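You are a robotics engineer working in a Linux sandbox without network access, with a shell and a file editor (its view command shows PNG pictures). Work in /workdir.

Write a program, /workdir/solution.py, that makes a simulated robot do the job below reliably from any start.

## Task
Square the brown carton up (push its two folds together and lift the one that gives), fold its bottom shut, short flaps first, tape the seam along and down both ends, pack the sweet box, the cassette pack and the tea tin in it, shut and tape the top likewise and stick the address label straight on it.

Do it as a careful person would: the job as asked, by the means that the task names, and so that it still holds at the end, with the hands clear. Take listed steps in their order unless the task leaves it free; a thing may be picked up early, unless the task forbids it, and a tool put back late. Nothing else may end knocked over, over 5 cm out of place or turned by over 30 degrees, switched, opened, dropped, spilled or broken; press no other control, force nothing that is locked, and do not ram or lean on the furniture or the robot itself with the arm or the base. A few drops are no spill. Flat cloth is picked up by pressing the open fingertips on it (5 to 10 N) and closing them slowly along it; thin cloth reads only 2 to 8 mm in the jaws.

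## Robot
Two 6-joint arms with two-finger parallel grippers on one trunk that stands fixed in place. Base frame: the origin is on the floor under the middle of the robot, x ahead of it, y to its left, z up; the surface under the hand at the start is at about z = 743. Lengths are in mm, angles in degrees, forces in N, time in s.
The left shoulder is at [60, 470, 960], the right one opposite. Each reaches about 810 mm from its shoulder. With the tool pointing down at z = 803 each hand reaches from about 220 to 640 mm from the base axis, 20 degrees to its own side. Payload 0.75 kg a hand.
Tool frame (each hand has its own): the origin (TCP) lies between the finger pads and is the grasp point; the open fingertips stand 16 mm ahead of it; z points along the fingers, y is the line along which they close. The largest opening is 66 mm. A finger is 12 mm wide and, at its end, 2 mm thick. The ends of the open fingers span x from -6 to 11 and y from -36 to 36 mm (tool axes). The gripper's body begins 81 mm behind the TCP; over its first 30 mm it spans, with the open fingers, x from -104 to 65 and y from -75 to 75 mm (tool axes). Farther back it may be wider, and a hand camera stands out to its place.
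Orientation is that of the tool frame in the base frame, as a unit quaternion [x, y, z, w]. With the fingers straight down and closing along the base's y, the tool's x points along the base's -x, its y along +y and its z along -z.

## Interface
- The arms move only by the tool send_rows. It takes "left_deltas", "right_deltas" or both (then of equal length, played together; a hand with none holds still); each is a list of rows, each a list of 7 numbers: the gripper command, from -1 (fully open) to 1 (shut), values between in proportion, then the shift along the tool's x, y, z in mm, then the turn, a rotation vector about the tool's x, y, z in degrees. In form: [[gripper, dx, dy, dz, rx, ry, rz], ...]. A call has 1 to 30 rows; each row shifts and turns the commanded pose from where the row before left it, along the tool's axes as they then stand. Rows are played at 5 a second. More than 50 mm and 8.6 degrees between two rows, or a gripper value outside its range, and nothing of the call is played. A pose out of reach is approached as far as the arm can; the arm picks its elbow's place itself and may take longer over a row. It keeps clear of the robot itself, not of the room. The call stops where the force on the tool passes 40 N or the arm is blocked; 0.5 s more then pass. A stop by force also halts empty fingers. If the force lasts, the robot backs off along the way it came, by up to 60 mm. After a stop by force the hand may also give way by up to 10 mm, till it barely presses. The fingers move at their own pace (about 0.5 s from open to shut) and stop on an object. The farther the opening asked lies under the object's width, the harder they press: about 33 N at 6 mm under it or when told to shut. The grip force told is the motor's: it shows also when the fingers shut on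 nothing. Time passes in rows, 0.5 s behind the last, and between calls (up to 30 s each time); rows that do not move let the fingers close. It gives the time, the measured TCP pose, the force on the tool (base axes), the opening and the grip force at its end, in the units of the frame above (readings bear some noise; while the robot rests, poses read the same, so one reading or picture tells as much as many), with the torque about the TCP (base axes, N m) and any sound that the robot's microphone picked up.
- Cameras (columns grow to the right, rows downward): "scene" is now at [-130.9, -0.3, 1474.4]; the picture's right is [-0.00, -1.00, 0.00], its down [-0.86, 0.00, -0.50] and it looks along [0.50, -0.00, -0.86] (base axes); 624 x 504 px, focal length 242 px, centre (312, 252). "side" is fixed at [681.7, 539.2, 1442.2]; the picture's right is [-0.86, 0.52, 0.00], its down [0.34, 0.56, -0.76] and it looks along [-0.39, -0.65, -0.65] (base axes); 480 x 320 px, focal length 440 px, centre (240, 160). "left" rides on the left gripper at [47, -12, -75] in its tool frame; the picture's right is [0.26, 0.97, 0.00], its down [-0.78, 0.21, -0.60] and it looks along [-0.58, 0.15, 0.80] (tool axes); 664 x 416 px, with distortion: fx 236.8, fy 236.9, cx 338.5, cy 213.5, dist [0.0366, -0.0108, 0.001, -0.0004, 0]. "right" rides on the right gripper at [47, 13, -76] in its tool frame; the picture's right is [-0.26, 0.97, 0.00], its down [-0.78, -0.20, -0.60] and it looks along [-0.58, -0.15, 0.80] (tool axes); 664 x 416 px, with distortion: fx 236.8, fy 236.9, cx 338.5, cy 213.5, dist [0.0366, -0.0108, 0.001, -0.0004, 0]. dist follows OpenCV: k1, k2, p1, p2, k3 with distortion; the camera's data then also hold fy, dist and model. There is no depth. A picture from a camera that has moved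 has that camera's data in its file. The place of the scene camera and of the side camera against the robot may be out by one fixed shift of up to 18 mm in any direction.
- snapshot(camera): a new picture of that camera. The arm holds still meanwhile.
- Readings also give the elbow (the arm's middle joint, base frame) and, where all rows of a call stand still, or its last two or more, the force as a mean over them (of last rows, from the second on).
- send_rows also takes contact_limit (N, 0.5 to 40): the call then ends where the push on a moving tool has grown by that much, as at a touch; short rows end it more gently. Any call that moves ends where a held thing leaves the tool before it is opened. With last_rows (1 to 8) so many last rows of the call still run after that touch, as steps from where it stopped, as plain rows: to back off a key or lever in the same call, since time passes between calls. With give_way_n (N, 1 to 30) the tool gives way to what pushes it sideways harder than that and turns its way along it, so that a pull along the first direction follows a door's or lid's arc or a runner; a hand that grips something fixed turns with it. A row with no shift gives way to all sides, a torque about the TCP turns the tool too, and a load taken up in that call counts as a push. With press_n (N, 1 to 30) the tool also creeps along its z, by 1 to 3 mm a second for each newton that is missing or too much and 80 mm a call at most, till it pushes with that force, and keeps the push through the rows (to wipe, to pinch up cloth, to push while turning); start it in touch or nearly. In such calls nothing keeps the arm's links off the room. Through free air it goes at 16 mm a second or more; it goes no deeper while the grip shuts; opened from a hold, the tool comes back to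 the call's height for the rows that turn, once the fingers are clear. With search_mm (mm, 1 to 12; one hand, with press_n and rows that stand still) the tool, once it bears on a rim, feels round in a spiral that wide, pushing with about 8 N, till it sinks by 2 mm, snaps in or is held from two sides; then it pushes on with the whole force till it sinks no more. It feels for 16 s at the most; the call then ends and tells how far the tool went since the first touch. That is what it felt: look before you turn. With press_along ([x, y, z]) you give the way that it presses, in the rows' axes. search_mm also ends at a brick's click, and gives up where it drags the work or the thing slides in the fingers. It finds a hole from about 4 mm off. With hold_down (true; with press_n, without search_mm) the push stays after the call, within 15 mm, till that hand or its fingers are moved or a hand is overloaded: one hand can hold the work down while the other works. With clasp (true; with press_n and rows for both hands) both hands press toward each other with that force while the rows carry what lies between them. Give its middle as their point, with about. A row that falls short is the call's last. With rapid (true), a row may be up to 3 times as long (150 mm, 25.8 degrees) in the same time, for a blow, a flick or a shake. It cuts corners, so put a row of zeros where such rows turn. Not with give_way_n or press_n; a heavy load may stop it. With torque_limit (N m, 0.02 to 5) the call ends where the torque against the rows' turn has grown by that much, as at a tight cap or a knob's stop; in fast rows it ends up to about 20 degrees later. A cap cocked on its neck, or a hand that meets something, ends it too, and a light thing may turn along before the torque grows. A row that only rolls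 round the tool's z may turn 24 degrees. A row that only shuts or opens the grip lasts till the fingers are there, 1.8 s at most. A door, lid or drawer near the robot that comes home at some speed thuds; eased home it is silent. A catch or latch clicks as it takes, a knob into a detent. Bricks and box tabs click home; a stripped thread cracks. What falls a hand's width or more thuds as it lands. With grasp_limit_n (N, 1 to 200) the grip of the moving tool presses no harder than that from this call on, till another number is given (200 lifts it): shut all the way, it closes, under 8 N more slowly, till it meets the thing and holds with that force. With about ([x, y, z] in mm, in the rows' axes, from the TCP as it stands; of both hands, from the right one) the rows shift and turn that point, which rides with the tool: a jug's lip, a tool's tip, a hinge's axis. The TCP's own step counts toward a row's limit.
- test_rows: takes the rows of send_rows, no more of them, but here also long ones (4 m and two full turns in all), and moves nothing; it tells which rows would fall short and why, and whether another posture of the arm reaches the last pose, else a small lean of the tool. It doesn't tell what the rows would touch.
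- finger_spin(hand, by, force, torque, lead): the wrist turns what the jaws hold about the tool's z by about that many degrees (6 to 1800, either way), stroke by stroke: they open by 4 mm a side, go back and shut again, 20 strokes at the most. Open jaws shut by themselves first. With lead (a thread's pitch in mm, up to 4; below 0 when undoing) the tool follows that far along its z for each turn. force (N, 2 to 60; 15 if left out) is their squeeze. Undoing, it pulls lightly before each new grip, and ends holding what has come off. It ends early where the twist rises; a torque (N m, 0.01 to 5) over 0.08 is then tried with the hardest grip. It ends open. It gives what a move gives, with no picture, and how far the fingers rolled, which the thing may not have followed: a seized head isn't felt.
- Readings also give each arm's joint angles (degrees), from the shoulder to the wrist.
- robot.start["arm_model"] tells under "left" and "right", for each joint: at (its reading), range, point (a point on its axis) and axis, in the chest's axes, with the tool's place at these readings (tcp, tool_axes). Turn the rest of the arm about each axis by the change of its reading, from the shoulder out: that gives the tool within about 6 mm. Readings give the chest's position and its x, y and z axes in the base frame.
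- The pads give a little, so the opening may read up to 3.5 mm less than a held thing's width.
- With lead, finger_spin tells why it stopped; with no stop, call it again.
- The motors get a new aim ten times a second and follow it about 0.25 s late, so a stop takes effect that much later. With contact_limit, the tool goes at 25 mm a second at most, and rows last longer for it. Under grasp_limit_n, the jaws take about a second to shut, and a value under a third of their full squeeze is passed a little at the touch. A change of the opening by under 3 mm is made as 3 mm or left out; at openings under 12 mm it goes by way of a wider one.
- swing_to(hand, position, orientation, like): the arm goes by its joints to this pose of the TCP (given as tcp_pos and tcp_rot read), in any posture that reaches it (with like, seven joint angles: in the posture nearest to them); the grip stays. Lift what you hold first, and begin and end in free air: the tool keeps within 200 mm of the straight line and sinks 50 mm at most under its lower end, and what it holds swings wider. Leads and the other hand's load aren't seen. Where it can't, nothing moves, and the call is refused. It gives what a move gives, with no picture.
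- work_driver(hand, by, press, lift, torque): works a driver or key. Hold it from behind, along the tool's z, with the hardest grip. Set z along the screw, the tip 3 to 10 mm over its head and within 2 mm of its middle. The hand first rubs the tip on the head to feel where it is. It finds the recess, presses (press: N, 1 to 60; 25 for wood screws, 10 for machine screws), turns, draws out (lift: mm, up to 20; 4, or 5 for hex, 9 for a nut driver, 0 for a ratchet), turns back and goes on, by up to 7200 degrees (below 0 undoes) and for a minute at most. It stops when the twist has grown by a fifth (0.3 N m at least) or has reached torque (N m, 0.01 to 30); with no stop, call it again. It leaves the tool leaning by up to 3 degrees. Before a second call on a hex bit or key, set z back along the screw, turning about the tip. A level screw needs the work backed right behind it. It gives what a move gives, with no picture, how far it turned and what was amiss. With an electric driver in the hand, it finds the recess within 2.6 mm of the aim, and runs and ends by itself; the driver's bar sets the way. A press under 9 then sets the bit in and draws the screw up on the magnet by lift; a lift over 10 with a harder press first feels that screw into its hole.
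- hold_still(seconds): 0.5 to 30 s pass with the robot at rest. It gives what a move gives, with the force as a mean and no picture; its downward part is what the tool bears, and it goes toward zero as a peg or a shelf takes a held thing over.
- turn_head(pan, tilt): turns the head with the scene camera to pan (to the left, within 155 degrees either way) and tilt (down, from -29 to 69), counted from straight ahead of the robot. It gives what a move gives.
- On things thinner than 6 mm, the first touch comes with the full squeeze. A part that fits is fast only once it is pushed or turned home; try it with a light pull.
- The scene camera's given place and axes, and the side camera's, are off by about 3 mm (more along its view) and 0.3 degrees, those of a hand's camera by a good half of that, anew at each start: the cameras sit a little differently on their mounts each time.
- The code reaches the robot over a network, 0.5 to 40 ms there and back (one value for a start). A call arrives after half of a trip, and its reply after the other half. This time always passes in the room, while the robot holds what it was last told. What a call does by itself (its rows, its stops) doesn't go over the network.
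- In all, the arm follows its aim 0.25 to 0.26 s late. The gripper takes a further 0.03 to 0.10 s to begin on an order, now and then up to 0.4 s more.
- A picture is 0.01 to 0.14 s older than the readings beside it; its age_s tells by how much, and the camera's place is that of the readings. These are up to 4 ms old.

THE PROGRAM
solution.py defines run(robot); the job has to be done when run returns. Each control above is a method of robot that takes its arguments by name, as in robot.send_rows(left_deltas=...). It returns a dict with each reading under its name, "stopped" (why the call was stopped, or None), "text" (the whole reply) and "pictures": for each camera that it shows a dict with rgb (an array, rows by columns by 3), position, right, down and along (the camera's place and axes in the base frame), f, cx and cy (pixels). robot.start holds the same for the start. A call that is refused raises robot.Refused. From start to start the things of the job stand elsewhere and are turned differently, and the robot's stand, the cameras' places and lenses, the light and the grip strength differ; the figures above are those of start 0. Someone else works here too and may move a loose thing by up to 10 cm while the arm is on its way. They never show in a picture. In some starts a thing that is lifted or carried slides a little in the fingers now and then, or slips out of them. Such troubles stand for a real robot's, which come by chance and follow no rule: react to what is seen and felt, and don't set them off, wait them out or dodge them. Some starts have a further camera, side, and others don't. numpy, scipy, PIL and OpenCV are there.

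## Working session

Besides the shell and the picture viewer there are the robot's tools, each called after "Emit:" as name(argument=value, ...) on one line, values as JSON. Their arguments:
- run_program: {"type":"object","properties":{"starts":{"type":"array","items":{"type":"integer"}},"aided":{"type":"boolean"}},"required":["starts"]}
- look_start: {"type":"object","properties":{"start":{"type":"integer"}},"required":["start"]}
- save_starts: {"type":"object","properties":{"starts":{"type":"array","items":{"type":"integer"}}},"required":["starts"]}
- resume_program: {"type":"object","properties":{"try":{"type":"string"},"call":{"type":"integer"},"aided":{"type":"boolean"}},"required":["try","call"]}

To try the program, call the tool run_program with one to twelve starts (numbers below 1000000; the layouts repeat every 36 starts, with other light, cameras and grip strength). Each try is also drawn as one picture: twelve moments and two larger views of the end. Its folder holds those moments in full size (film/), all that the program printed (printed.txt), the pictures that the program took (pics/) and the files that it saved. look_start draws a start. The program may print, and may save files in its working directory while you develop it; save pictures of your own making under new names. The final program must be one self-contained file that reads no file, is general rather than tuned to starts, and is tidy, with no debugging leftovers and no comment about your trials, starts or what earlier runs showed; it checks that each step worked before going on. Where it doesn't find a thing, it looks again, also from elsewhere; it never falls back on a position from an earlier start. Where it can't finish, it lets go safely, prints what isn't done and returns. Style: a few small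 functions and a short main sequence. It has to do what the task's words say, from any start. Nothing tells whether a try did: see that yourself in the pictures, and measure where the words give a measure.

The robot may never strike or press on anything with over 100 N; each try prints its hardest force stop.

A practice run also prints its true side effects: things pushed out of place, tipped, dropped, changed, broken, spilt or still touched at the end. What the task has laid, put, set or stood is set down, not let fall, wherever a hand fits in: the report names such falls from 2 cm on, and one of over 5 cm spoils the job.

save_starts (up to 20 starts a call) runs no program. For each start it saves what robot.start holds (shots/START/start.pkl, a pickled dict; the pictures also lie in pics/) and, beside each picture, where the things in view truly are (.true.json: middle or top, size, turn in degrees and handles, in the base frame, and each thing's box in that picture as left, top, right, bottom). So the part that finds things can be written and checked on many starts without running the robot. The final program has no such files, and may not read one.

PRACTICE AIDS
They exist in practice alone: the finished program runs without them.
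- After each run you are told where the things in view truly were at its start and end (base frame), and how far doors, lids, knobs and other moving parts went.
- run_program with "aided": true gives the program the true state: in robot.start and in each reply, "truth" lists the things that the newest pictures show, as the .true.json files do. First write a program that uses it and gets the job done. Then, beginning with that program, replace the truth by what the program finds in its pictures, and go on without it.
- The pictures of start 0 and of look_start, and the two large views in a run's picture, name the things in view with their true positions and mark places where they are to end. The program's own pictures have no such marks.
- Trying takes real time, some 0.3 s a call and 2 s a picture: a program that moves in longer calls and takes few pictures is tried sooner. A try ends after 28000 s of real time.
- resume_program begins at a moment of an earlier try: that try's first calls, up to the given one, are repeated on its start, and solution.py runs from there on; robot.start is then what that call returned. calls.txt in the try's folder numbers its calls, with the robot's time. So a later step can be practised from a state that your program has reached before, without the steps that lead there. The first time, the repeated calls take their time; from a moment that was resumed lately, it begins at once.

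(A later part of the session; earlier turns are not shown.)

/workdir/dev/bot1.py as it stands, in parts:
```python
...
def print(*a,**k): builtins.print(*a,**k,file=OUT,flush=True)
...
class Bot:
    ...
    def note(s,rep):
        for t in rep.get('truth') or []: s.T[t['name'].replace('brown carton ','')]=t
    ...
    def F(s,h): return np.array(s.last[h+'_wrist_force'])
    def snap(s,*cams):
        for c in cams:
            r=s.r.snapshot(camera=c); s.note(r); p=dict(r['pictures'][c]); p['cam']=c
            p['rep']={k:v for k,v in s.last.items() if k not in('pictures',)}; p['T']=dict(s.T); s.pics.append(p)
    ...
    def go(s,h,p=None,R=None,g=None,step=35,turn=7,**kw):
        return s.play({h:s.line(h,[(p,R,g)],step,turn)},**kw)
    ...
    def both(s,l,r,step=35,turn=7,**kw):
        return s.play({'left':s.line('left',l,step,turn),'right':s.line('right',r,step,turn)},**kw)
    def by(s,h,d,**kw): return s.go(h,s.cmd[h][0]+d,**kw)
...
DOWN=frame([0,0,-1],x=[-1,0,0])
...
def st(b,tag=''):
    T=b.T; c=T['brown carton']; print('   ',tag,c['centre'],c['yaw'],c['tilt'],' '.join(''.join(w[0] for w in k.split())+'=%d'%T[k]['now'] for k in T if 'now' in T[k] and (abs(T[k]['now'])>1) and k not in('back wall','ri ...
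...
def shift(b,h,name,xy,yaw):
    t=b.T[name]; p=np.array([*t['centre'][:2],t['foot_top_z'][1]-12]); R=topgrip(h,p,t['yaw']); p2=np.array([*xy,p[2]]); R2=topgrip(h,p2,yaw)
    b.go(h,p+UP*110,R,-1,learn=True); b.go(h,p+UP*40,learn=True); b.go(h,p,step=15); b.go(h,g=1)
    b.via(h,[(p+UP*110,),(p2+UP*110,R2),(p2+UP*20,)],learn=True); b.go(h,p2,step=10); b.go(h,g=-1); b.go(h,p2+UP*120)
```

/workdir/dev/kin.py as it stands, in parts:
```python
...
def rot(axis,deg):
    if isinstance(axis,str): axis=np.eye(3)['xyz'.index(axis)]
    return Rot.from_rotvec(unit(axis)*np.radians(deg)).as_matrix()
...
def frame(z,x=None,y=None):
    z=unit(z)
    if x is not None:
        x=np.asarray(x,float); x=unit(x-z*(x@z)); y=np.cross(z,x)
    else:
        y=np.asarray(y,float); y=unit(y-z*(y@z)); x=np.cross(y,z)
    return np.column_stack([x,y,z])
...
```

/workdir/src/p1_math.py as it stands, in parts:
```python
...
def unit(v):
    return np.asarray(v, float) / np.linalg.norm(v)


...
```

```bash
cd /workdir && cat src/*.py
```

```text
"""Make up a flat carton, pack it, tape it and label it with a two-armed robot (mm, degrees, N)."""
import itertools
from collections import namedtuple

import cv2
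import numpy as np
from scipy.spatial.transform import Rotation

# ---------------------------------------------------------------- geometry

X, Y, UP = np.eye(3)
CORNERS = np.array(list(itertools.product((-1.0, 1.0), repeat=3)))


class Failed(Exception):
    """A step did not work and cannot be made good."""


def unit(v):
    return np.asarray(v, float) / np.linalg.norm(v)


def norm(v):
    return np.linalg.norm(v, axis=-1)


def sin(angle):
    return np.sin(np.radians(angle))


def cos(angle):
    return np.cos(np.radians(angle))


def acos(value):
    return np.degrees(np.arccos(np.clip(value, -1, 1)))


def heading(v):
    return np.degrees(np.arctan2(v[1], v[0]))


def wrap(angle, period=360):
    return (angle + period / 2) % period - period / 2


def rot(rotvec):
    return cv2.Rodrigues(np.radians(np.asarray(rotvec, float)))[0]


def rotvec(R):
    return np.degrees(Rotation.from_matrix(R[:3, :3]).as_rotvec())


def pose(p=(0, 0, 0), R=np.eye(3)):
    T = np.eye(4)
    T[:3, :3], T[:3, 3] = R, p
    return T


def turn(vector, about=(0, 0, 0)):
    """The turn by a rotation vector about a point."""
    R = rot(vector)
    return pose(about - R @ np.asarray(about, float), R)


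def inv(T):
    return pose(-T[:3, :3].T @ T[:3, 3], T[:3, :3].T)


def apply(T, points):
    return np.asarray(points, float) @ T[:3, :3].T + T[:3, 3]


def axes(z, x):
    """The orientation with this z axis whose x axis is nearest to the given one."""
    z = unit(z)
    y = unit(np.cross(z, x))
    return np.column_stack([np.cross(y, z), y, z])


def between(A, B, share):
    return pose(A[:3, 3] + share * (B - A)[:3, 3], A[:3, :3] @ rot(share * rotvec(inv(A) @ B)))


def gap(A, B):
    """The distance and the angle between two poses."""
    return norm((A - B)[:3, 3]), acos((np.sum(A[:3, :3] * B[:3, :3]) - 1) / 2)


# ---------------------------------------------------------------- the arms' build

SIDE = {"left": 1, "right": -1}
SHOULDER = {hand: np.array([60, 470.0 * side, 960]) for hand, side in SIDE.items()}
UPPER_ARM, FOREARM, HAND, ELBOW_BEND = 305.94, 300.0, 199.8, 11.31
TOOL_AXES = axes(X, -UP)


def links(hand, q):
    """The poses of the upper arm, the forearm, the wrist and the tool."""
    mirror = -SIDE[hand]
    waist = rot(UP * mirror * q[0])
    upper = pose(SHOULDER[hand], waist @ rot(Y * (q[1] + ELBOW_BEND - 90)))
    fore = pose(apply(upper, X * UPPER_ARM), waist @ rot(Y * (q[1] + q[2] - 90)) @ rot(X * mirror * q[3]))
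    wrist = fore @ pose(X * FOREARM, rot(Y * q[4]))
    return upper, fore, wrist, wrist @ pose(X * HAND, rot(X * mirror * q[5]) @ TOOL_AXES)


def forward(hand, q):
    return links(hand, q)[3]


def stretch(hand, T):
    """How far the wrist is from the shoulder."""
    return norm(T[:3, 3] - HAND * T[:3, 2] - SHOULDER[hand])


def inverse(hand, T, near=(0, 0, 0, 0, 90, 0)):
    mirror = -SIDE[hand]
    wrist = T[:3, 3] - HAND * T[:3, 2] - SHOULDER[hand]
    d = min(norm(wrist), UPPER_ARM + FOREARM - 0.5)
    lift = acos(wrist[2] / norm(wrist)) - acos((UPPER_ARM**2 + d * d - FOREARM**2) / (2 * UPPER_ARM * d))
    elbow = 180 - acos((UPPER_ARM**2 + FOREARM**2 - d * d) / (2 * UPPER_ARM * FOREARM))
    M = (rot(UP * heading(wrist)) @ rot(Y * (lift + elbow - 90))).T @ T[:3, :3] @ TOOL_AXES.T
    roll, pitch, spin = mirror * heading((-M[2, 0], M[1, 0])), acos(M[0, 0]), mirror * heading((M[0, 2], M[0, 1]))
    arm = [mirror * heading(wrist), lift - ELBOW_BEND, elbow + ELBOW_BEND]
    both = np.array([arm + [roll, pitch, spin], arm + [wrap(roll + 180), -pitch, wrap(spin + 180)]])
    return both[np.argmin(np.abs(both - near).sum(1))]


# ---------------------------------------------------------------- shapes

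Part = namedtuple("Part", "T half edges")   # a block's pose, its half sizes, the lines that show on it
EDGE_ENDS = [(i, j) for i in range(8) for j in range(i) if bin(i ^ j).count("1") == 1]
NO_EDGES = np.zeros((0, 2, 3))


def block(T, low, high, edges=None):
    low, high = np.array(low, float), np.array(high, float)
    half = np.abs(high - low) / 2
    return Part(T @ pose((low + high) / 2), half, (CORNERS * half)[EDGE_ENDS] if edges is None else edges)


def drum(T, centre, radius, low, high, rims=(1,)):
    n = 16 if radius > 20 else 10
    ring = np.array([[cos(a), sin(a), 0] for a in np.linspace(0, 360, n + 1)]) * radius / cos(150 / n)
    ring = np.stack([ring[:-1], ring[1:]], 1)
    edges = np.concatenate([ring + UP * rim * (high - low) / 2 for rim in rims])
    return Part(T @ pose([*centre, (low + high) / 2]), np.array([0.72 * radius] * 2 + [(high - low) / 2]), edges)


def finger_points(width, side):
    """The corners of a finger in the tool frame."""
    sections = [(16, -6, 7, 2.5), (-38, -12, 22, 25), (-66, -14, 22, 26)]
    return np.array([[x, side * (width / 2 + y), z] for z, a, b, t in sections for x in (a, b) for y in (0, t)])


def arm_parts(hand, q):
    upper, fore, wrist, tool = links(hand, q)
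    return [block(upper, (-30, -45, -40), (335, 45, 85)), block(fore, (-30, -42, -42), (325, 42, 42)),
            block(wrist, (0, -35, -35), (90, 35, 35)), block(tool, (-38, -75, -111), (38, 75, -72)),
            block(tool, (-104, -28, -125), (-38, 28, -75)), block(tool, (38, -28, -105), (65, 28, -68))]


CARD = 3.5                          # the carton's board
LENGTH, WIDTH, FLAP = 220, 150, 75.5
FLAPS = ("front", "right", "back", "left")


def carton_walls(T, square):
    """Each wall's frame (x along it, y into the carton, z to the top), half length and half height."""
    corner = T @ pose((-LENGTH / 2, -WIDTH / 2, 0))
    for length, height, bend in [(LENGTH, 53, square), (WIDTH, 49, 180 - square)] * 2:
        yield corner @ pose((length / 2, -CARD / 2, 0)), length / 2, height
        corner = corner @ pose(X * length, rot(UP * bend))


def carton_parts(T, square, top=(0,) * 4, bottom=(0,) * 4, D=(1, 4, 0, 0)):
    parts = []
    for i, (wall, length, height) in enumerate(carton_walls(T, square)):
        parts.append(block(wall, (-length, -CARD / 2, -height), (length, CARD / 2, height)))
        for way, angle in ((1, top[i]), (-1, bottom[i])):
            hinge, a = wall @ pose(UP * way * height, rot(-X * way * angle)), length - D[i % 2]
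            parts.append(block(hinge, (-a, -CARD / 2, 0), (a, CARD / 2, way * (FLAP + D[2 + i % 2]))))
    return parts


# ---------------------------------------------------------------- matching shapes to pictures


class View:
    """A picture, with the arms' readings at that moment."""

    def __init__(self, camera, picture, joints, widths):
        self.camera, self.picture, self.joints, self.widths = camera, picture, joints, widths
        self.rgb = np.ascontiguousarray(picture["rgb"], np.uint8)
        self.told = pose(picture["position"], axes(picture["along"], picture["right"]))
        self.blurs = {}

    def place(self, state):
        """Where the camera truly is."""
        error = state[self.camera + " camera"]
        if self.camera == "scene":
            return pose(self.told[:3, 3] + error[:3], rot(error[3:]) @ self.told[:3, :3])
        hand, q = self.camera, self.joints[self.camera]
        return forward(hand, q + state[hand]) @ inv(forward(hand, q)) @ self.told @ pose(error[:3], rot(error[3:]))

    def pixels(self, points):
        """The pixels of points given in the camera's axes."""
        c, z = self.picture, np.maximum(points[..., 2], 1.0)
        x, y = points[..., 0] / z, points[..., 1] / z
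        if c.get("dist") is not None:
            r = np.minimum(x * x + y * y, 3.0)
            bulge = 1 + c["dist"][0] * r + c["dist"][1] * r * r
            x, y = x * bulge + c["dist"][3] * r, y * bulge + c["dist"][2] * r
        return np.clip(np.stack([c["cx"] + c["f"] * x, c["cy"] + c.get("fy", c["f"]) * y], -1) - 0.5, -9000, 9000)

    def project(self, state, points):
        return self.pixels(apply(inv(self.place(state)), points))

    def blurred(self, sigma):
        if sigma not in self.blurs:
            self.blurs[sigma] = cv2.GaussianBlur(np.sqrt(self.rgb.astype(np.float32) + 10) / 6, (0, 0), sigma)
        return self.blurs[sigma]

    def clear(self, state):
        """The mask of the pixels that no arm hides."""
        mask = np.zeros(self.rgb.shape[:2], np.uint8)
        mask[2:-2, 2:-2] = 1
        for hand in SIDE:
            q = self.joints[hand] + state[hand]
            hulls = [apply(forward(hand, q), finger_points(self.widths[hand], side)) for side in (1, -1)]
            if hand != self.camera:
                hulls += [apply(part.T, CORNERS * part.half) for part in arm_parts(hand, q)]
            for hull in hulls:
                hull = apply(inv(self.place(state)), hull)
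                if hull[:, 2].min() > 5:
                    cv2.fillConvexPoly(mask, cv2.convexHull(self.pixels(hull).astype(np.int32)), 0)
        return cv2.erode(mask, np.ones((3, 3) if self.camera == "scene" else (15, 15), np.uint8))


def sample(image, uv):
    flat = uv.reshape(-1, 2).astype(np.float32)
    grid = np.resize(flat, (len(flat) // 1000 + 1, 1000, 2))
    values = cv2.remap(image, grid, None, cv2.INTER_LINEAR, borderMode=cv2.BORDER_REPLICATE)
    return values.reshape(-1, *image.shape[2:])[:len(flat)].reshape(uv.shape[:-1] + image.shape[2:])


def hidden(eye, points, parts):
    result = np.zeros(len(points), bool)
    for part in parts:
        start, half = apply(inv(part.T), eye), part.half - 0.3
        if half.min() > 0:
            ray = apply(inv(part.T), points) - start + 1e-9
            a, b = (-half - start) / ray, (half - start) / ray
            enter, leave = np.minimum(a, b).max(1), np.maximum(a, b).min(1)
            result |= (enter < leave) & (enter > 0) & (enter < 1)
    return result


def seen_strokes(view, state, parts, others=(), pixels=10):
    """Short pieces of the parts' edges that are in sight: the part of each, and its ends on that part."""
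    eye, owners, ends = view.place(state)[:3, 3], [], [NO_EDGES]
    for i, part in enumerate(parts):
        for a, b in part.edges:
            size = max(12, pixels * norm(apply(part.T, (a + b) / 2) - eye) / view.picture["f"])
            if norm(b - a) > 6:
                cuts = np.linspace(a, b, max(1, round(norm(b - a) / size)) + 1)
                ends.append(np.stack([cuts[:-1], cuts[1:]], 1) / part.half)
                owners += [i] * (len(cuts) - 1)
    owners, ends = np.array(owners, int), np.concatenate(ends)
    world = stroke_ends(parts, owners, ends)
    local = apply(inv(view.place(state)), world)
    uv = view.pixels(local)
    keep = (local[..., 2].min(1) > 15) & (norm(uv[:, 1] - uv[:, 0]) > 2) & sample(view.clear(state), uv).all(1)
    keep &= ~hidden(eye, world.mean(1), [*parts, *others])
    return owners[keep], ends[keep]


def stroke_ends(parts, owners, ends):
    T = np.array([part.T * (*part.half, 1) for part in parts])[owners]
    return np.einsum("nij,nkj->nki", T[:, :3, :3], ends) + T[:, None, :3, 3]


def across(uv, count=5):
    """Points along strokes given by their ends, and the strokes' normals."""
    way = uv[..., 1, :] - uv[..., 0, :]
    points = uv[..., :1, :] + way[..., None, :] * np.linspace(0.1, 0.9, count)[:, None]
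    return points, way[..., ::-1] * (1, -1) / (norm(way)[..., None] + 1e-6)


def edge_score(view, uv, sigma):
    """For each stroke, how clearly (0 to 1) the picture has an edge along it."""
    points, normal = across(uv, 3)
    reach, image = normal[..., None, :] * (0.5 + sigma), view.blurred(sigma)
    steps = sample(image, points + reach) - sample(image, points - reach)
    mean = steps.mean(-2)
    strength = np.maximum(norm(mean) - 0.8 * norm(steps - mean[..., None, :]).mean(-1), 0)
    return strength / (strength + 0.08)


def find_edges(view, uv, reach):
    """For each stroke the nearest clear edge: a point on it, its normal and a weight."""
    points, normal = across(uv, 7)
    offsets = np.arange(-reach - 1.5, reach + 1.6, 0.5)
    profile = sample(view.blurred(0.7), points[:, None] + offsets[:, None, None] * normal[:, None, None]).mean(2)
    slope, offsets = norm(profile[:, 2:] ** 2 - profile[:, :-2] ** 2), offsets[2:-2]
    slope /= 2 * profile.mean((1, 2))[:, None]
    before, peak, after = slope[:, :-2], slope[:, 1:-1], slope[:, 2:]
    merit = ((peak >= before) & (peak > after)) * peak / (peak + 0.06) * np.exp(-0.7 * (offsets / reach) ** 2)
    pick = np.arange(len(uv)), merit.argmax(1)
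    fine = 0.25 * (after[pick] - before[pick]) / (np.abs(2 * peak[pick] - before[pick] - after[pick]) + 1e-6)
    weight = np.clip((peak[pick] - 0.015) / 0.04, 0, 1) * (merit[pick] > 0)
    return uv.mean(1) + normal * (offsets[pick[1]] + np.clip(fine, -1, 1))[:, None], normal, weight


def fit_edges(views, state, shape, priors, others=(), reaches=(4, 3, 2, 1.5)):
    """Adjust the entries of state named in priors (mean, spread) till shape(state) lies on the pictures' edges.

    Gives, for each view, the share of the strokes that met an edge."""
    slots = [(name, i) for name, (_, spread) in priors.items() for i in np.flatnonzero(spread)]
    mean, spread = (np.array([priors[name][k][i] for name, i in slots], float) for k in (0, 1))
    for reach in reaches:
        parts = shape(state)
        strokes = [seen_strokes(view, state, parts, others) for view in views]
        found = [find_edges(view, view.project(state, stroke_ends(parts, *s)), reach)
                 for view, s in zip(views, strokes)]

        def misses():
            now = shape(state)
            return np.concatenate([((view.project(state, stroke_ends(now, *s)).mean(1) - f[0]) * f[1]).sum(1)
                                   for view, s, f in zip(views, strokes, found)])

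        miss, weight, columns = misses(), np.concatenate([f[2] for f in found]), []
        for name, i in slots:
            state[name][i] += 0.02
            columns.append((misses() - miss) / 0.02)
            state[name][i] -= 0.02
        J, step = np.array(columns).T, np.zeros(len(slots))
        pull = (np.array([state[name][i] for name, i in slots]) - mean) / spread**2
        for scale in np.geomspace(reach, 0.25 * reach, 6):
            w = weight / (1 + ((miss + J @ step) / scale) ** 2) ** 2
            step = -np.linalg.solve(J.T @ (J * w[:, None]) + np.diag(spread**-2.0), J.T @ (w * miss) + pull)
        for (name, i), change in zip(slots, step):
            state[name][i] += change
    met = np.split(weight * (np.abs(miss + J @ step) < 1), np.cumsum([len(f[2]) for f in found])[:-1])
    return np.array([m.sum() / (len(m) + 3) for m in met])


def search(score, start, spread, count=300, rounds=6):
    """The best of clouds of trial values that close in on the highest score."""
    random = np.random.default_rng(0)
    mean, cover, best = np.array(start, float), np.diag(np.square(spread, dtype=float)), np.array(start, float)
    for _ in range(rounds):
        trials = np.vstack([best, random.multivariate_normal(mean, cover, count)])
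        elite = trials[np.argsort(-score(trials))[:max(8, count // 15)]]
        cover = 0.5 * (elite - mean).T @ (elite - mean) / len(elite) + 0.5 * np.atleast_2d(np.cov(elite.T))
        best, mean = elite[0], elite.mean(0)
    return best
```

```bash
cd /workdir && ls runs && ./last 3 0.8 && ls runs/$(ls -t runs | head -1)
```

```text
003_start7
004_start11
004_start18
004_start23
005_start11
006_start11
007_start11
008_start16
008_start3
009_start11
runs/009_start11
 [380.0, 9.0, 745.0] -91.0 0 lw=2
l 31.4 [383. 138. 758.] e [-1.2 -0.6 -1.2] F [-4. 2. 2.] w 0.0 
r 31.4 [ 376. -235. 770.] e [-1.5 1.5 6.2] F [-4. -4. 16.] w 65.0 
l 32.2 [384. 137. 754.] e [ 0.1 -0.9 3. ] F [-10. 7. 14.] w 0.0 
r 32.2 [ 379. -233. 770.] e [ 1.2 3.4 13.8] F [-8. -8. 26.] w 64.4 
r 32.9 [ 384. -223. 770.] e [ 5.5 -9.4 10.9] F [-12. -23. 28.] w 61.6 
[-7.9 8.6 13.8] 2.0 [385.0, 18.0, 748.0] -90.0 2 lw=2
r 33.7 [ 385. -219. 770.] e [ 6.7 -11.3 11.2] F [-13. -24. 27.] w 61.2 
[-8.8 9.2 13. ] 2.0 [386.0, 19.0, 748.0] -90.0 2 lw=2
r 34.6 [ 386. -217. 771.] e [0. 0. 0.] F [2. 4. 4.] w 64.3 stopped in row 1 (right hand): the force on the tool passed its limit at 40 N (the readings are from after the stop); the commanded pose is now the measured one
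r 36.0 [ 386. -208. 771.] e [ 7.8 -7.6 6. ] F [ -3. -10. 14.] w 63.8 
[ 1.6 1. -0.4] 2.0 [387.0, 20.0, 748.0] -90.0 2 lw=2
r 36.8 [ 380. -201. 773.] e [ 1.5 -2. -0.1] F [-0. -1. -3.] w 65.7 
[0.8 0.4 0.1] 2.0 [387.0, 19.0, 748.0] -90.0 2 lw=2
r 37.5 [ 378. -201. 778.] e [-0.1 -3.2 -3.3] F [ 0. -0. -3.] w 65.7 
[ 1.4 0.3 -0.4] 2.0 [387.0, 19.0, 748.0] -90.0 2 lw=2
r 38.3 [ 377. -199. 785.] e [-1. -3.3 -3.8] F [ 1. -0. -3.] w 65.7 
[ 1.4 -0.8 1. ] 2.0 [387.0, 19.0, 748.0] -90.0 2 lw=2
r 39.0 [ 378. -198. 794.] e [-0.2 -3.5 -3.3] F [ 0. -1. -3.] w 65.7 
[ 0.6 -0.2 -1. ] 2.0 [387.0, 19.0, 748.0] -90.0 2 lw=2
r 39.8 [ 378. -196. 801.] e [-0.2 -3.4 -3.6] F [-1. -0. -4.] w 65.7 
[0.4 0.4 0.3] 2.0 [387.0, 19.0, 748.0] -90.0 2 lw=2
r 40.5 [ 379. -195. 810.] e [ 0.7 -3.5 -3.2] F [-0. -1. -3.] w 65.7 
[ 2.1 0.6 -0.5] 2.0 [387.0, 19.0, 748.0] -90.0 2 lw=2
(1593, 1209)
calls.txt
film
film.png
log.pkl
out.txt
pics
printed.txt
solution.py
```

View /workdir/v/a.png

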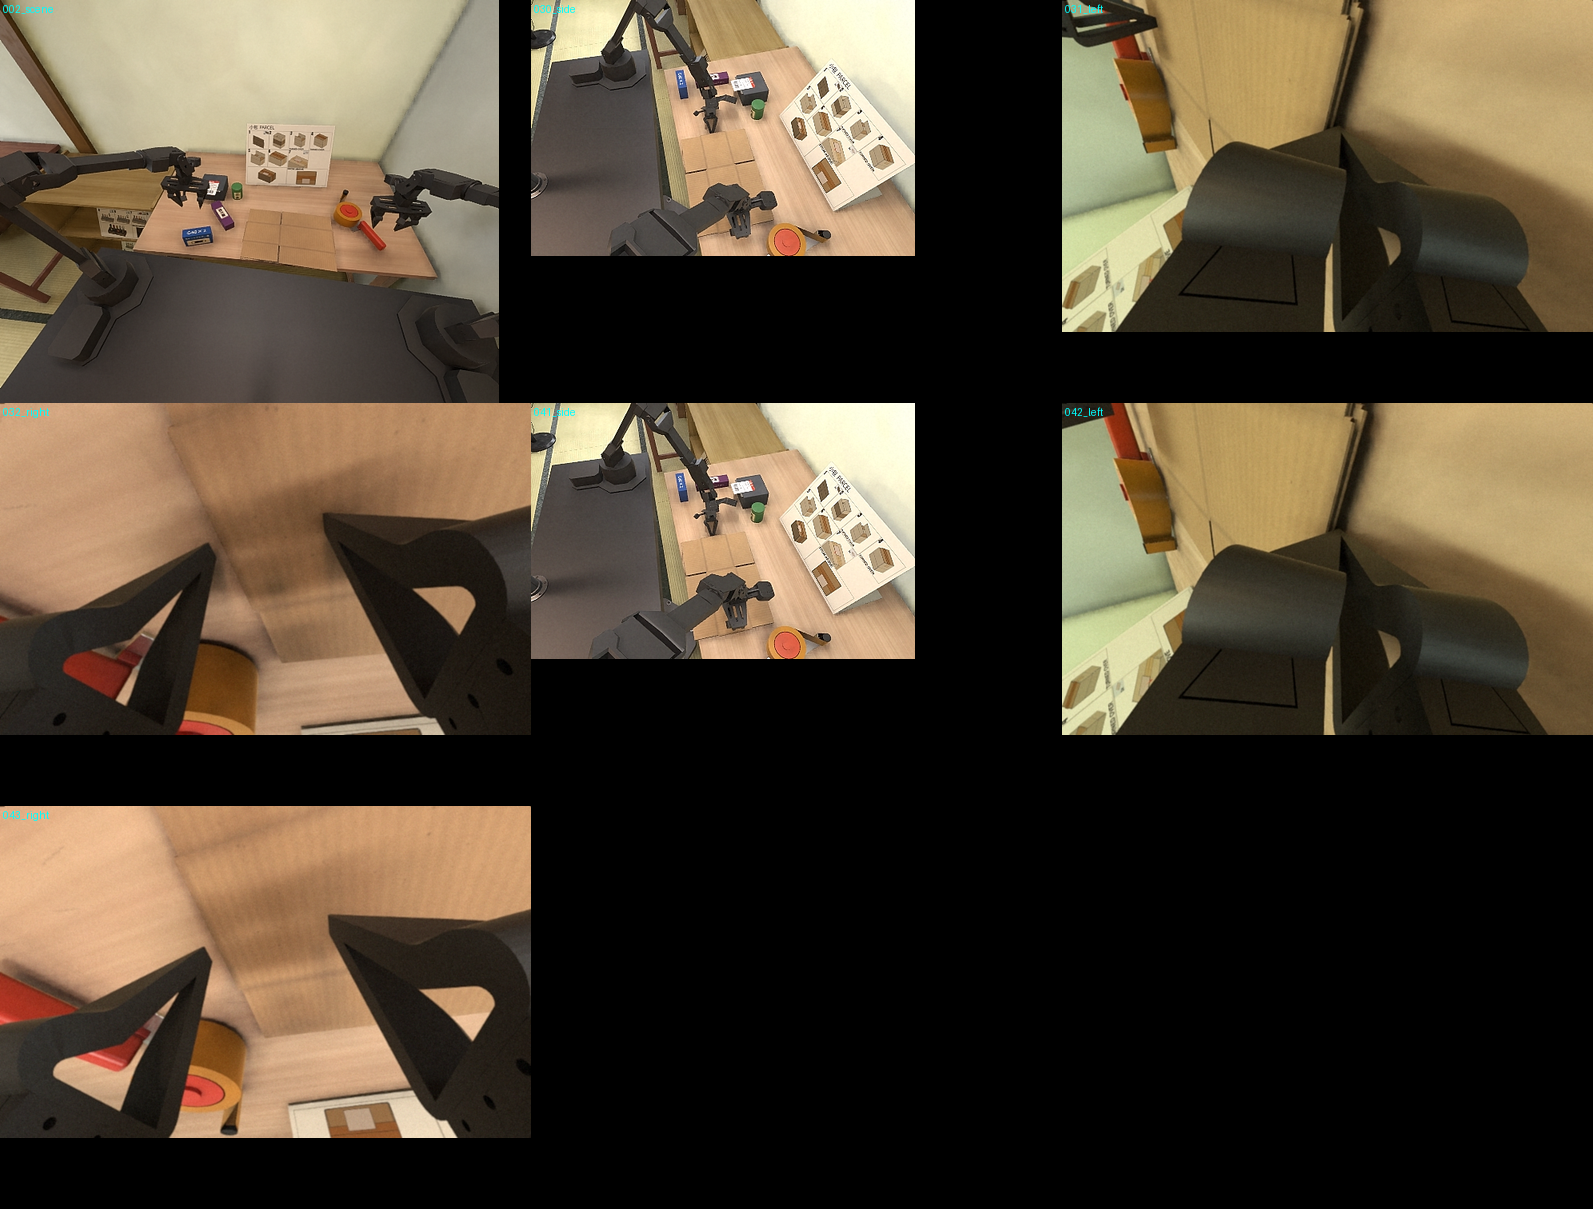

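```bash
cd /workdir && sed -i "s/^OFF=.*/OFF={'left':np.array([0,.16,-.35,-.92,1.54,-.23]),'right':np.array([-1.09,-.32,-.42,2.72,1.89,-.04])}/" dev/bot1.py && cat > dev/e_sq.py <<'E'
def main(b):
    b.quiet=True
    b.both([([330,300,950],DOWN)],[([330,-350,950],DOWN)],learn=True)
    b.snap('scene'); T=b.T; st(b)
    shift(b,'left','sweet box',[440,420],0); shift(b,'left','cassette pack',[300,400],90)
    z=T['sweet box']['foot_top_z'][0]; c=np.array([*T['brown carton']['centre'][:2],z]); C=rot('z',T['brown carton']['yaw'])
    u,v,w=C.T; f=lambda *a:c+C@a
    RL=frame(.5*u-w,x=-v)
    RR=frame(-w-.32*u,x=-v)
    tl=lambda p:p-RL@[2,0,16]
    tr=lambda p:p-RR@[2,-33,16]
    b.both([(tl(f(-121,0,120)),RL,1),(tl(f(-121,0,25)),)],[(tr(f(272,0,120)),RR,-1),(tr(f(272,0,25)),)],learn=True)
    b.quiet=False
    for zz in(5,1):
        b.both([(tl(f(-121,0,zz)),)],[(tr(f(272,0,zz)),)])
    for k in range(1,14):
        uu=262-4*k; ul=-118+2*k
        if b.both([(tl(f(ul,0,0)),)],[(tr(f(uu,0,2)),)]): break
        print(T['left wall']['now'],end=''); st(b)
        if T['left wall']['now']>4 or b.F('right')[1]<-28: break
    b.snap('side','left','right')
    for zz in range(6,60,8):
        if b.go('right',tr(f(uu-zz*.2,0,zz))): break
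        print(b.F('left'),T['left wall']['now'],end=''); st(b)
    b.snap('side','left','right')
E
./mk dev/e_sq.py
```

```text
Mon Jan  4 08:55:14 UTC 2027
```

Emit:
run_program(starts=[11], aided=true)

```text
start 11: the program ran to its end; ended at 43 s after 42 calls; force stops 1, the hardest at 40 N; side effects: carton is still touched; carton right is still touched; carton left is still touched; picture: runs/010_start11/film.png
truly, at the start (base frame, mm): brown carton middle [380.0, 9.0, 745.0], turned -91.0 degrees; sweet box middle [442.0, 231.0, 761.0], turned -141.0 degrees; brown carton inside top [333.0, 9.0, 821.0], turned -91.0 degrees; cassette pack middle [306.0, 297.0, 778.0], turned -71.0 degrees; tea tin middle [585.0, 190.0, 778.0], turned 13.0 degrees; address label middle [552.0, 307.0, 818.0], turned -89.0 degrees; brown carton front bottom flap middle [289.0, 10.0, 745.0], turned to 0.0 degrees (shut 90.0, open 0.0); label feeder middle [590.0, 308.0, 780.0], turned -89.0 degrees; brown carton left bottom flap middle [293.0, 45.0, 751.0], turned to 0.0 degrees (shut 90.0, open 0.0); brown carton back bottom flap middle [287.0, -140.0, 754.0], turned to 0.0 degrees (shut 90.0, open 0.0); brown carton left wall middle [381.0, 44.0, 751.0], turned to 2.0 degrees (shut 90.0, open 0.0); brown carton back wall middle [378.0, -141.0, 754.0], turned to 178.0 degrees (shut 90.0, open 0.0); brown carton left top flap middle [468.0, 43.0, 751.0], turned to 0.0 degrees (shut 90.0, open 0.0); brown carton front top flap middle [472.0, 8.0, 745.0], turned to 0.0 degrees (shut 90.0, open 0.0); brown carton back top flap middle [470.0, -142.0, 754.0], turned to 0.0 degrees (shut 90.0, open 0.0)
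truly, at the end (base frame, mm): brown carton middle [388.0, 20.0, 745.0], turned -92.0 degrees; sweet box middle [440.0, 418.0, 761.0], turned -180.0 degrees; brown carton inside top [341.0, 21.0, 821.0], turned -92.0 degrees; cassette pack middle [304.0, 401.0, 778.0], turned -90.0 degrees; tea tin middle [585.0, 190.0, 778.0], turned 13.0 degrees; address label middle [552.0, 307.0, 818.0], turned -89.0 degrees; brown carton left wall middle [389.0, 60.0, 773.0], turned to 19.5 degrees (shut 90.0, open 0.0); brown carton back wall middle [384.0, -121.0, 799.0], turned to 160.5 degrees (shut 90.0, open 0.0); brown carton right top flap middle [470.0, -164.0, 770.0], turned to -0.0 degrees (shut 90.0, open 0.0); brown carton right bottom flap middle [295.0, -159.0, 770.0], turned to 0.1 degrees (shut 90.0, open 0.0); brown carton left top flap middle [477.0, 57.0, 773.0], turned to 0.0 degrees (shut 90.0, open 0.0); brown carton back top flap middle [475.0, -124.0, 799.0], turned to 0.0 degrees (shut 90.0, open 0.0); brown carton left bottom flap middle [302.0, 62.0, 773.0], turned to 0.0 degrees (shut 90.0, open 0.0); brown carton back bottom flap middle [293.0, -119.0, 799.0], turned to 0.0 degrees (shut 90.0, open 0.0); brown carton front bottom flap middle [297.0, 23.0, 745.0], turned to 0.2 degrees (shut 90.0, open 0.0); red tape gun middle [490.0, -345.0, 772.0], turned 27.0 degrees
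truly, parts that move: brown carton front bottom flap turns from 90 (shut) to 0 (open) degrees: 0 at the start, 0 to 0.2 on the way, 0.2 at the end; brown carton left bottom flap turns from 90 (shut) to 0 (open) degrees: 0 at the start, 0 to 0 on the way, 0 at the end; brown carton back bottom flap turns from 90 (shut) to 0 (open) degrees: 0 at the start, 0 to 0 on the way, 0 at the end; brown carton left wall turns from 90 (shut) to 0 (open) degrees: 2 at the start, 2 to 19.5 on the way, 19.5 at the end; brown carton back wall turns from 90 (shut) to 0 (open) degrees: 178 at the start, 160.5 to 178 on the way, 160.5 at the end; brown carton left top flap turns from 90 (shut) to 0 (open) degrees: 0 at the start, 0 to 0 on the way, 0 at the end; brown carton front top flap turns from 90 (shut) to 0 (open) degrees: 0 at the start, 0 to 0 on the way, 0 at the end; brown carton back top flap turns from 90 (shut) to 0 (open) degrees: 0 at the start, 0 to 0 on the way, 0 at the end
```

```bash
cd /workdir && ./last 3 0.6 2
```

```text
runs/010_start11
 [380.0, 9.0, 745.0] -91.0 0 lw=2
l 30.6 [382. 138. 760.] e [-2.3 1.3 -2.8] F [-3. 2. 2.] w 0.0 
r 30.6 [ 376. -235. 773.] e [-1.7 1.4 0.1] F [1. 0. 1.] w 65.9 
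l 31.4 [382. 138. 758.] e [-2. 1.1 0. ] F [-9. 6. 10.] w 0.0 
r 31.4 [ 376. -235. 771.] e [-1.6 1.2 2.1] F [-2. -4. 9.] w 65.9 
l 32.2 [385. 135. 758.] e [0.8 3.1 0.7] F [-7. 9. 12.] w 0.0 
r 32.2 [ 379. -226. 771.] e [ 1.5 -3.1 0.9] F [-5. -8. 9.] w 65.9 
2.0 [380.0, 9.0, 745.0] -91.0 0 lw=2
l 33.0 [386. 134. 758.] e [1.8 3.6 0.8] F [-6. 6. 7.] w 0.0 
r 33.0 [ 378. -221. 771.] e [ 0.3 -2.3 1. ] F [-3. -4. 4.] w 65.9 
2.0 [380.0, 11.0, 745.0] -91.0 0 lw=2
l 33.7 [386. 133. 758.] e [2.1 4.7 0.9] F [-8. 10. 12.] w 0.0 
r 33.7 [ 378. -218. 771.] e [-0.3 -3.2 0.8] F [-5. -9. 6.] w 65.9 
2.0 [381.0, 14.0, 745.0] -91.0 0 lw=2
l 34.5 [387. 133. 758.] e [3.2 6.4 0.8] F [-6. 12. 11.] w 0.0 
r 34.5 [ 378. -217. 771.] e [ 0.2 -6.9 0.6] F [-10. -14. 11.] w 65.9 
2.0 [381.0, 14.0, 745.0] -91.0 0 lw=2
l 35.2 [388. 133. 758.] e [3.9 8.5 0.8] F [-8. 13. 11.] w 0.0 
r 35.2 [ 379. -217. 771.] e [ 1.2 -10.3 0.5] F [-11. -20. 15.] w 65.9 
2.0 [382.0, 15.0, 745.0] -91.0 0 lw=2
l 35.9 [388. 133. 758.] e [ 4.3 10.5 0.8] F [-8. 18. 14.] w 0.0 
r 35.9 [ 380. -216. 770.] e [ 1.5 -14. 0.2] F [-13. -22. 18.] w 66.1 
2.0 [382.0, 15.0, 745.0] -91.0 0 lw=2
l 36.7 [390. 132. 758.] e [ 5.8 12.3 0.8] F [-8. 22. 16.] w 0.0 
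r 36.7 [ 381. -216. 770.] e [ 2.3 -17.7 -0. ] F [-12. -27. 19.] w 66.1 
2.0 [384.0, 15.0, 745.0] -91.0 0 lw=2
l 37.7 [390. 133. 758.] e [0. 0. 0.] F [-1. 3. 7.] w 0.0 stopped in row 1 (right hand): the force on the tool passed its limit at 40 N (the readings are from after the stop); the commanded pose is now the measured one
r 37.7 [ 381. -216. 770.] e [0. 0. 0.] F [-3. -3. 11.] w 65.9 stopped in row 1 (right hand): the force on the tool passed its limit at 40 N (the readings are from after the stop); the commanded pose is now the measured one
r 38.6 [ 383. -212. 770.] e [ 4.9 -18.3 -4.4] F [ -5. -18. 6.] w 66.1 
[0. 7.9 8.2] 2.0 [387.0, 19.0, 745.0] -92.0 0 lw=2
r 39.4 [ 381. -211. 771.] e [ 2.8 -18.9 -11.6] F [ 0. -15. -4.] w 66.1 
[-0.1 10.4 9.8] 2.0 [387.0, 19.0, 745.0] -92.0 0 lw=2
r 40.1 [ 381. -210. 778.] e [ 2.8 -20.2 -12.2] F [ 0. -16. -4.] w 66.1 
[-0.8 9.3 9.6] 4.0 [387.0, 19.0, 746.0] -92.0 1 lw=4
r 40.9 [ 383. -209. 786.] e [ 4.2 -20.4 -11.9] F [ -0. -17. -4.] w 66.1 
[ 1.4 10.4 9.1] 8.8 [387.0, 20.0, 745.0] -92.0 0 lw=8
r 41.6 [ 383. -207. 795.] e [ 4.9 -20.2 -11.4] F [ -0. -16. -4.] w 66.1 
[ 0. 10.2 8.3] 11.9 [388.0, 20.0, 745.0] -92.0 0 lw=11
r 42.4 [ 384. -205. 803.] e [ 4.9 -20. -11.1] F [ -0. -15. -4.] w 66.1 
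[ 1.1 10. 8. ] 15.2 [388.0, 20.0, 745.0] -92.0 0 lw=15
r 43.1 [ 383. -203. 813.] e [ 4.5 -18.9 -9.4] F [ -0. -16. -1.] w 66.1 
[-0.8 10.1 9. ] 19.2 [388.0, 20.0, 745.0] -92.0 0 lw=19
(1194, 498)
```

```bash
cd /workdir && cat > dev/e_sq.py <<'E'
sind=lambda a:np.sin(np.radians(a)); cosd=lambda a:np.cos(np.radians(a))
def main(b):
    b.quiet=True
    b.both([([330,300,950],DOWN)],[([330,-350,950],DOWN)],learn=True)
    b.snap('scene'); T=b.T; st(b)
    shift(b,'left','sweet box',[440,420],0); shift(b,'left','cassette pack',[300,400],90)
    z=T['sweet box']['foot_top_z'][0]; c=np.array([*T['brown carton']['centre'][:2],z]); C=rot('z',T['brown carton']['yaw'])
    u,v,w=C.T; f=lambda *a:c+C@a
    def tl(p,t): R=frame(sind(t)*u-cosd(t)*w,x=-v); return p-R@[2,0,16],R,1
    def tr(p,t=18): R=frame(-sind(t)*u-cosd(t)*w,x=-v); return p-R@[2,-33,16],R,-1
    b.both([tl(f(-121,0,120),30),tl(f(-121,0,25),30)],[tr(f(272,0,120)),tr(f(272,0,25))],learn=True)
    b.quiet=False
    b.both([tl(f(-121,0,3),30)],[tr(f(272,0,3))],step=8)
    b.both([tl(f(-107,0,3),30)],[tr(f(247,0,4))],step=8)
    for a in (3,6,10,15,22,30,40,50,60,70,80,90,100,110):
        pre=np.interp(a,[0,15,40],[15,15,5]); d=unit([220+150*cosd(a),0,150*sind(a)])
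        p=np.array([112+150*cosd(a),0,150*sind(a)-np.interp(a,[0,90],[-2,8])])-pre*d
        if b.both([tl(f(-107-min(a,40)/10,0,3),max(30,a*.55))],[tr(f(*p))],step=8): break
        print(T['left wall']['now'],end=''); st(b)
        if a in(50,110): b.snap('side','left','right')
    b.go('right',*tr(f(*(p+[40,0,0]))),step=8); st(b)
    b.go('right',*tr(f(*(p+[100,0,40])))); st(b)
    b.by('left',-u*50+w*50); st(b)
    b.note(b.r.hold_still(seconds=20)); st(b)
    b.snap('side','scene','right')
E
./mk dev/e_sq.py
```

```text
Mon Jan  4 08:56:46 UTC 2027
```

Emit:
run_program(starts=[11], aided=true)

```text
start 11: the program ran to its end; ended at 72 s after 44 calls; force stops 1, the hardest at 47 N; side effects: carton right is still touched; picture: runs/011_start11/film.png
truly, at the start (base frame, mm): brown carton middle [380.0, 9.0, 745.0], turned -91.0 degrees; sweet box middle [442.0, 231.0, 761.0], turned -141.0 degrees; brown carton inside top [333.0, 9.0, 821.0], turned -91.0 degrees; cassette pack middle [306.0, 297.0, 778.0], turned -71.0 degrees; tea tin middle [585.0, 190.0, 778.0], turned 13.0 degrees; address label middle [552.0, 307.0, 818.0], turned -89.0 degrees; brown carton front bottom flap middle [289.0, 10.0, 745.0], turned to 0.0 degrees (shut 90.0, open 0.0); label feeder middle [590.0, 308.0, 780.0], turned -89.0 degrees; brown carton left bottom flap middle [293.0, 45.0, 751.0], turned to 0.0 degrees (shut 90.0, open 0.0); brown carton back bottom flap middle [287.0, -140.0, 754.0], turned to 0.0 degrees (shut 90.0, open 0.0); brown carton left wall middle [381.0, 44.0, 751.0], turned to 2.0 degrees (shut 90.0, open 0.0); brown carton back wall middle [378.0, -141.0, 754.0], turned to 178.0 degrees (shut 90.0, open 0.0);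 brown carton left top flap middle [468.0, 43.0, 751.0], turned to 0.0 degrees (shut 90.0, open 0.0); brown carton front top flap middle [472.0, 8.0, 745.0], turned to 0.0 degrees (shut 90.0, open 0.0); brown carton back top flap middle [470.0, -142.0, 754.0], turned to 0.0 degrees (shut 90.0, open 0.0)
truly, at the end (base frame, mm): brown carton middle [388.0, 43.0, 793.0], turned -92.0 degrees; sweet box middle [440.0, 417.0, 761.0], turned -180.0 degrees; brown carton inside top [342.0, 78.0, 862.0], turned -92.0 degrees; cassette pack middle [303.0, 401.0, 778.0], turned -90.0 degrees; tea tin middle [585.0, 190.0, 778.0], turned 13.0 degrees; address label middle [552.0, 307.0, 818.0], turned -89.0 degrees; brown carton right wall middle [383.0, -119.0, 883.0], turned to 7.9 degrees (shut 90.0, open 0.0); brown carton back wall middle [384.0, -80.0, 880.0], turned to 172.1 degrees (shut 90.0, open 0.0); brown carton right top flap middle [470.0, -122.0, 883.0], turned to 0.0 degrees (shut 90.0, open 0.0); brown carton right bottom flap middle [295.0, -116.0, 883.0], turned to -0.0 degrees (shut 90.0, open 0.0); brown carton left wall middle [389.0, 81.0, 790.0], turned to 7.9 degrees (shut 90.0, open 0.0); brown carton back top flap middle [475.0, -83.0, 880.0], turned to -0.0 degrees (shut 90.0, open 0.0); brown carton back bottom flap middle [293.0, -77.0, 880.0], turned to 0.0 degrees (shut 90.0, open 0.0); brown carton left top flap middle [477.0, 78.0, 790.0], turned to -0.1 degrees (shut 90.0, open 0.0); brown carton left bottom flap middle [302.0, 84.0, 790.0], turned to 0.0 degrees (shut 90.0, open 0.0); brown carton front top flap middle [479.0, 40.0, 793.0], turned to 0.6 degrees (shut 90.0, open 0.0)
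truly, parts that move: brown carton front bottom flap turns from 90 (shut) to 0 (open) degrees: 0 at the start, 0 to 0 on the way, -0 at the end; brown carton left bottom flap turns from 90 (shut) to 0 (open) degrees: 0 at the start, 0 to 0 on the way, 0 at the end; brown carton back bottom flap turns from 90 (shut) to 0 (open) degrees: 0 at the start, 0 to 0 on the way, 0 at the end; brown carton left wall turns from 90 (shut) to 0 (open) degrees: 2 at the start, 2 to 20.1 on the way, 7.9 at the end; brown carton back wall turns from 90 (shut) to 0 (open) degrees: 178 at the start, 159.9 to 178 on the way, 172.1 at the end; brown carton left top flap turns from 90 (shut) to 0 (open) degrees: 0 at the start, -0.1 to 0 on the way, -0.1 at the end; brown carton front top flap turns from 90 (shut) to 0 (open) degrees: 0 at the start, 0 to 1.2 on the way, 0.6 at the end; brown carton back top flap turns from 90 (shut) to 0 (open) degrees: 0 at the start, 0 to 0 on the way, -0 at the end
```

```bash
cd /workdir && ./last 3 0.6 2
```

```text
runs/011_start11
 [380.0, 9.0, 745.0] -91.0 0 lw=2
l 31.1 [384. 138. 759.] e [-0.2 0.5 -1.2] F [-4. 2. 2.] w 0.0 
r 31.1 [ 376. -235. 772.] e [-1.5 1.6 0.8] F [1. 1. 2.] w 65.9 
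l 32.5 [386. 129. 758.] e [ 1.7 4.7 -2.3] F [-6. 10. 9.] w 0.0 
r 32.5 [ 381. -222. 771.] e [ 2.9 -10.8 -1.2] F [ -5. -15. 6.] w 65.9 
l 33.2 [386. 129. 758.] e [ 1.8 4.6 -2.3] F [-4. 9. 8.] w 0.0 
r 33.2 [ 380. -222. 771.] e [ 2. -10.3 -6.4] F [ 1. -10. -3.] w 65.9 
2.0 [381.0, 9.0, 745.0] -91.0 0 lw=2
l 34.0 [386. 129. 758.] e [ 2. 4.4 -2.3] F [-4. 9. 8.] w 0.0 
r 34.0 [ 381. -221. 779.] e [ 2.5 -10.7 -6.2] F [ -0. -11. -5.] w 65.9 
2.0 [382.0, 10.0, 747.0] -91.0 1 lw=2
l 34.9 [386. 129. 758.] e [ 2.2 4.1 -1.9] F [-1. 7. 7.] w 0.0 
r 34.9 [ 380. -221. 789.] e [ 1.7 -11.4 -5.3] F [ 0. -10. -3.] w 65.9 
2.0 [382.0, 10.0, 750.0] -91.0 3 lw=2
l 35.9 [387. 129. 758.] e [ 2.5 3.9 -1.9] F [-0. 5. 9.] w 0.0 
r 35.9 [ 381. -219. 800.] e [ 2.4 -12.9 -5.7] F [ -0. -12. -3.] w 65.9 
2.0 [382.0, 11.0, 753.0] -91.0 5 lw=2
l 37.0 [387. 131. 758.] e [ 3.4 4.4 -2. ] F [1. 4. 5.] w 0.0 
r 37.0 [ 381. -216. 817.] e [ 2.9 -12.3 -4.9] F [ -0. -11. -3.] w 65.9 
2.0 [383.0, 12.0, 758.0] -91.0 7 lw=2
l 38.2 [388. 133. 758.] e [ 4.4 5.9 -1.9] F [4. 4. 1.] w 0.0 
r 38.2 [ 382. -210. 836.] e [ 4. -12.7 -4. ] F [ -0. -11. -3.] w 65.9 
2.0 [384.0, 16.0, 764.0] -91.0 10 lw=2
l 39.3 [389. 135. 758.] e [ 4.9 6.8 -1.9] F [2. 7. 3.] w 0.0 
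r 39.3 [ 385. -204. 858.] e [ 6.5 -17.1 -3.2] F [ -1. -14. -0.] w 65.9 
2.0 [385.0, 19.0, 771.0] -90.0 14 lw=2
l 40.7 [388. 134. 758.] e [ 4.2 6.2 -1.5] F [ 3. 2. -3.] w 0.0 
r 40.7 [ 383. -176. 877.] e [ 3.7 -7.3 -0.6] F [-1. -4. -2.] w 65.9 
2.0 [384.0, 22.0, 786.0] -91.0 22 lw=2
l 42.1 [385. 131. 758.] e [ 1.1 2.8 -1.9] F [2. 0. 1.] w 0.0 
r 42.1 [ 382. -152. 892.] e [ 2.3 -5. 0.7] F [-4. -6. 0.] w 65.9 
2.0 [382.0, 24.0, 797.0] -90.0 28 lw=2
l 43.5 [385. 133. 757.] e [ 1.3 3.1 -1.9] F [0. 2. 2.] w 0.0 
r 43.5 [ 386. -131. 904.] e [ 6.1 -7.4 2.8] F [-3. -9. 4.] w 65.9 
2.0 [383.0, 28.0, 804.0] -90.0 33 lw=2
l 44.9 [386. 135. 756.] e [ 1.8 3.8 -2. ] F [-1. 4. 5.] w 0.0 
r 44.9 [ 393. -114. 914.] e [ 13.3 -15.9 7.8] F [ -5. -19. 10.] w 66.1 
2.0 [385.0, 33.0, 810.0] -89.0 36 lw=2
l 46.2 [394. 144. 755.] e [ 9.7 11.7 -1.8] F [ 3. 16. 8.] w 0.0 
r 46.2 [405. -95. 927.] e [ 23.9 -22.7 19.7] F [ -5. -28. 18.] w 66.1 
2.0 [395.0, 44.0, 813.0] -89.0 39 lw=2
l 47.5 [395. 146. 759.] e [0. 0. 0.] F [-5. 4. 12.] w 0.0 stopped in row 4 (left hand): the force on the tool passed its limit at 47 N (the readings are from after the stop); the commanded pose is now the measured one
r 47.5 [411. -82. 940.] e [0. 0. 0.] F [ 2. -0. 4.] w 65.9 stopped in row 4 (left hand): the force on the tool passed its limit at 47 N (the readings are from after the stop); the commanded pose is now the measured one
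r 49.2 [ 396. -101. 920.] e [ 15.2 -14.8 14.9] F [ 4. -16. 17.] w 65.9 
 [392.0, 40.0, 809.0] -91.0 34 lw=8
r 50.4 [ 379. -149. 941.] e [-0.2 -2.9 -4.5] F [ 4. 3. -1.] w 65.9 
 [388.0, 33.0, 796.0] -92.0 28 lw=7
l 51.5 [396. 195. 807.] e [ 0.3 -1.3 -2.3] F [ 5. -1. -4.] w 0.0 
 [388.0, 43.0, 793.0] -92.0 26 lw=7
 [388.0, 43.0, 793.0] -92.0 26 lw=7
(1194, 604)
```

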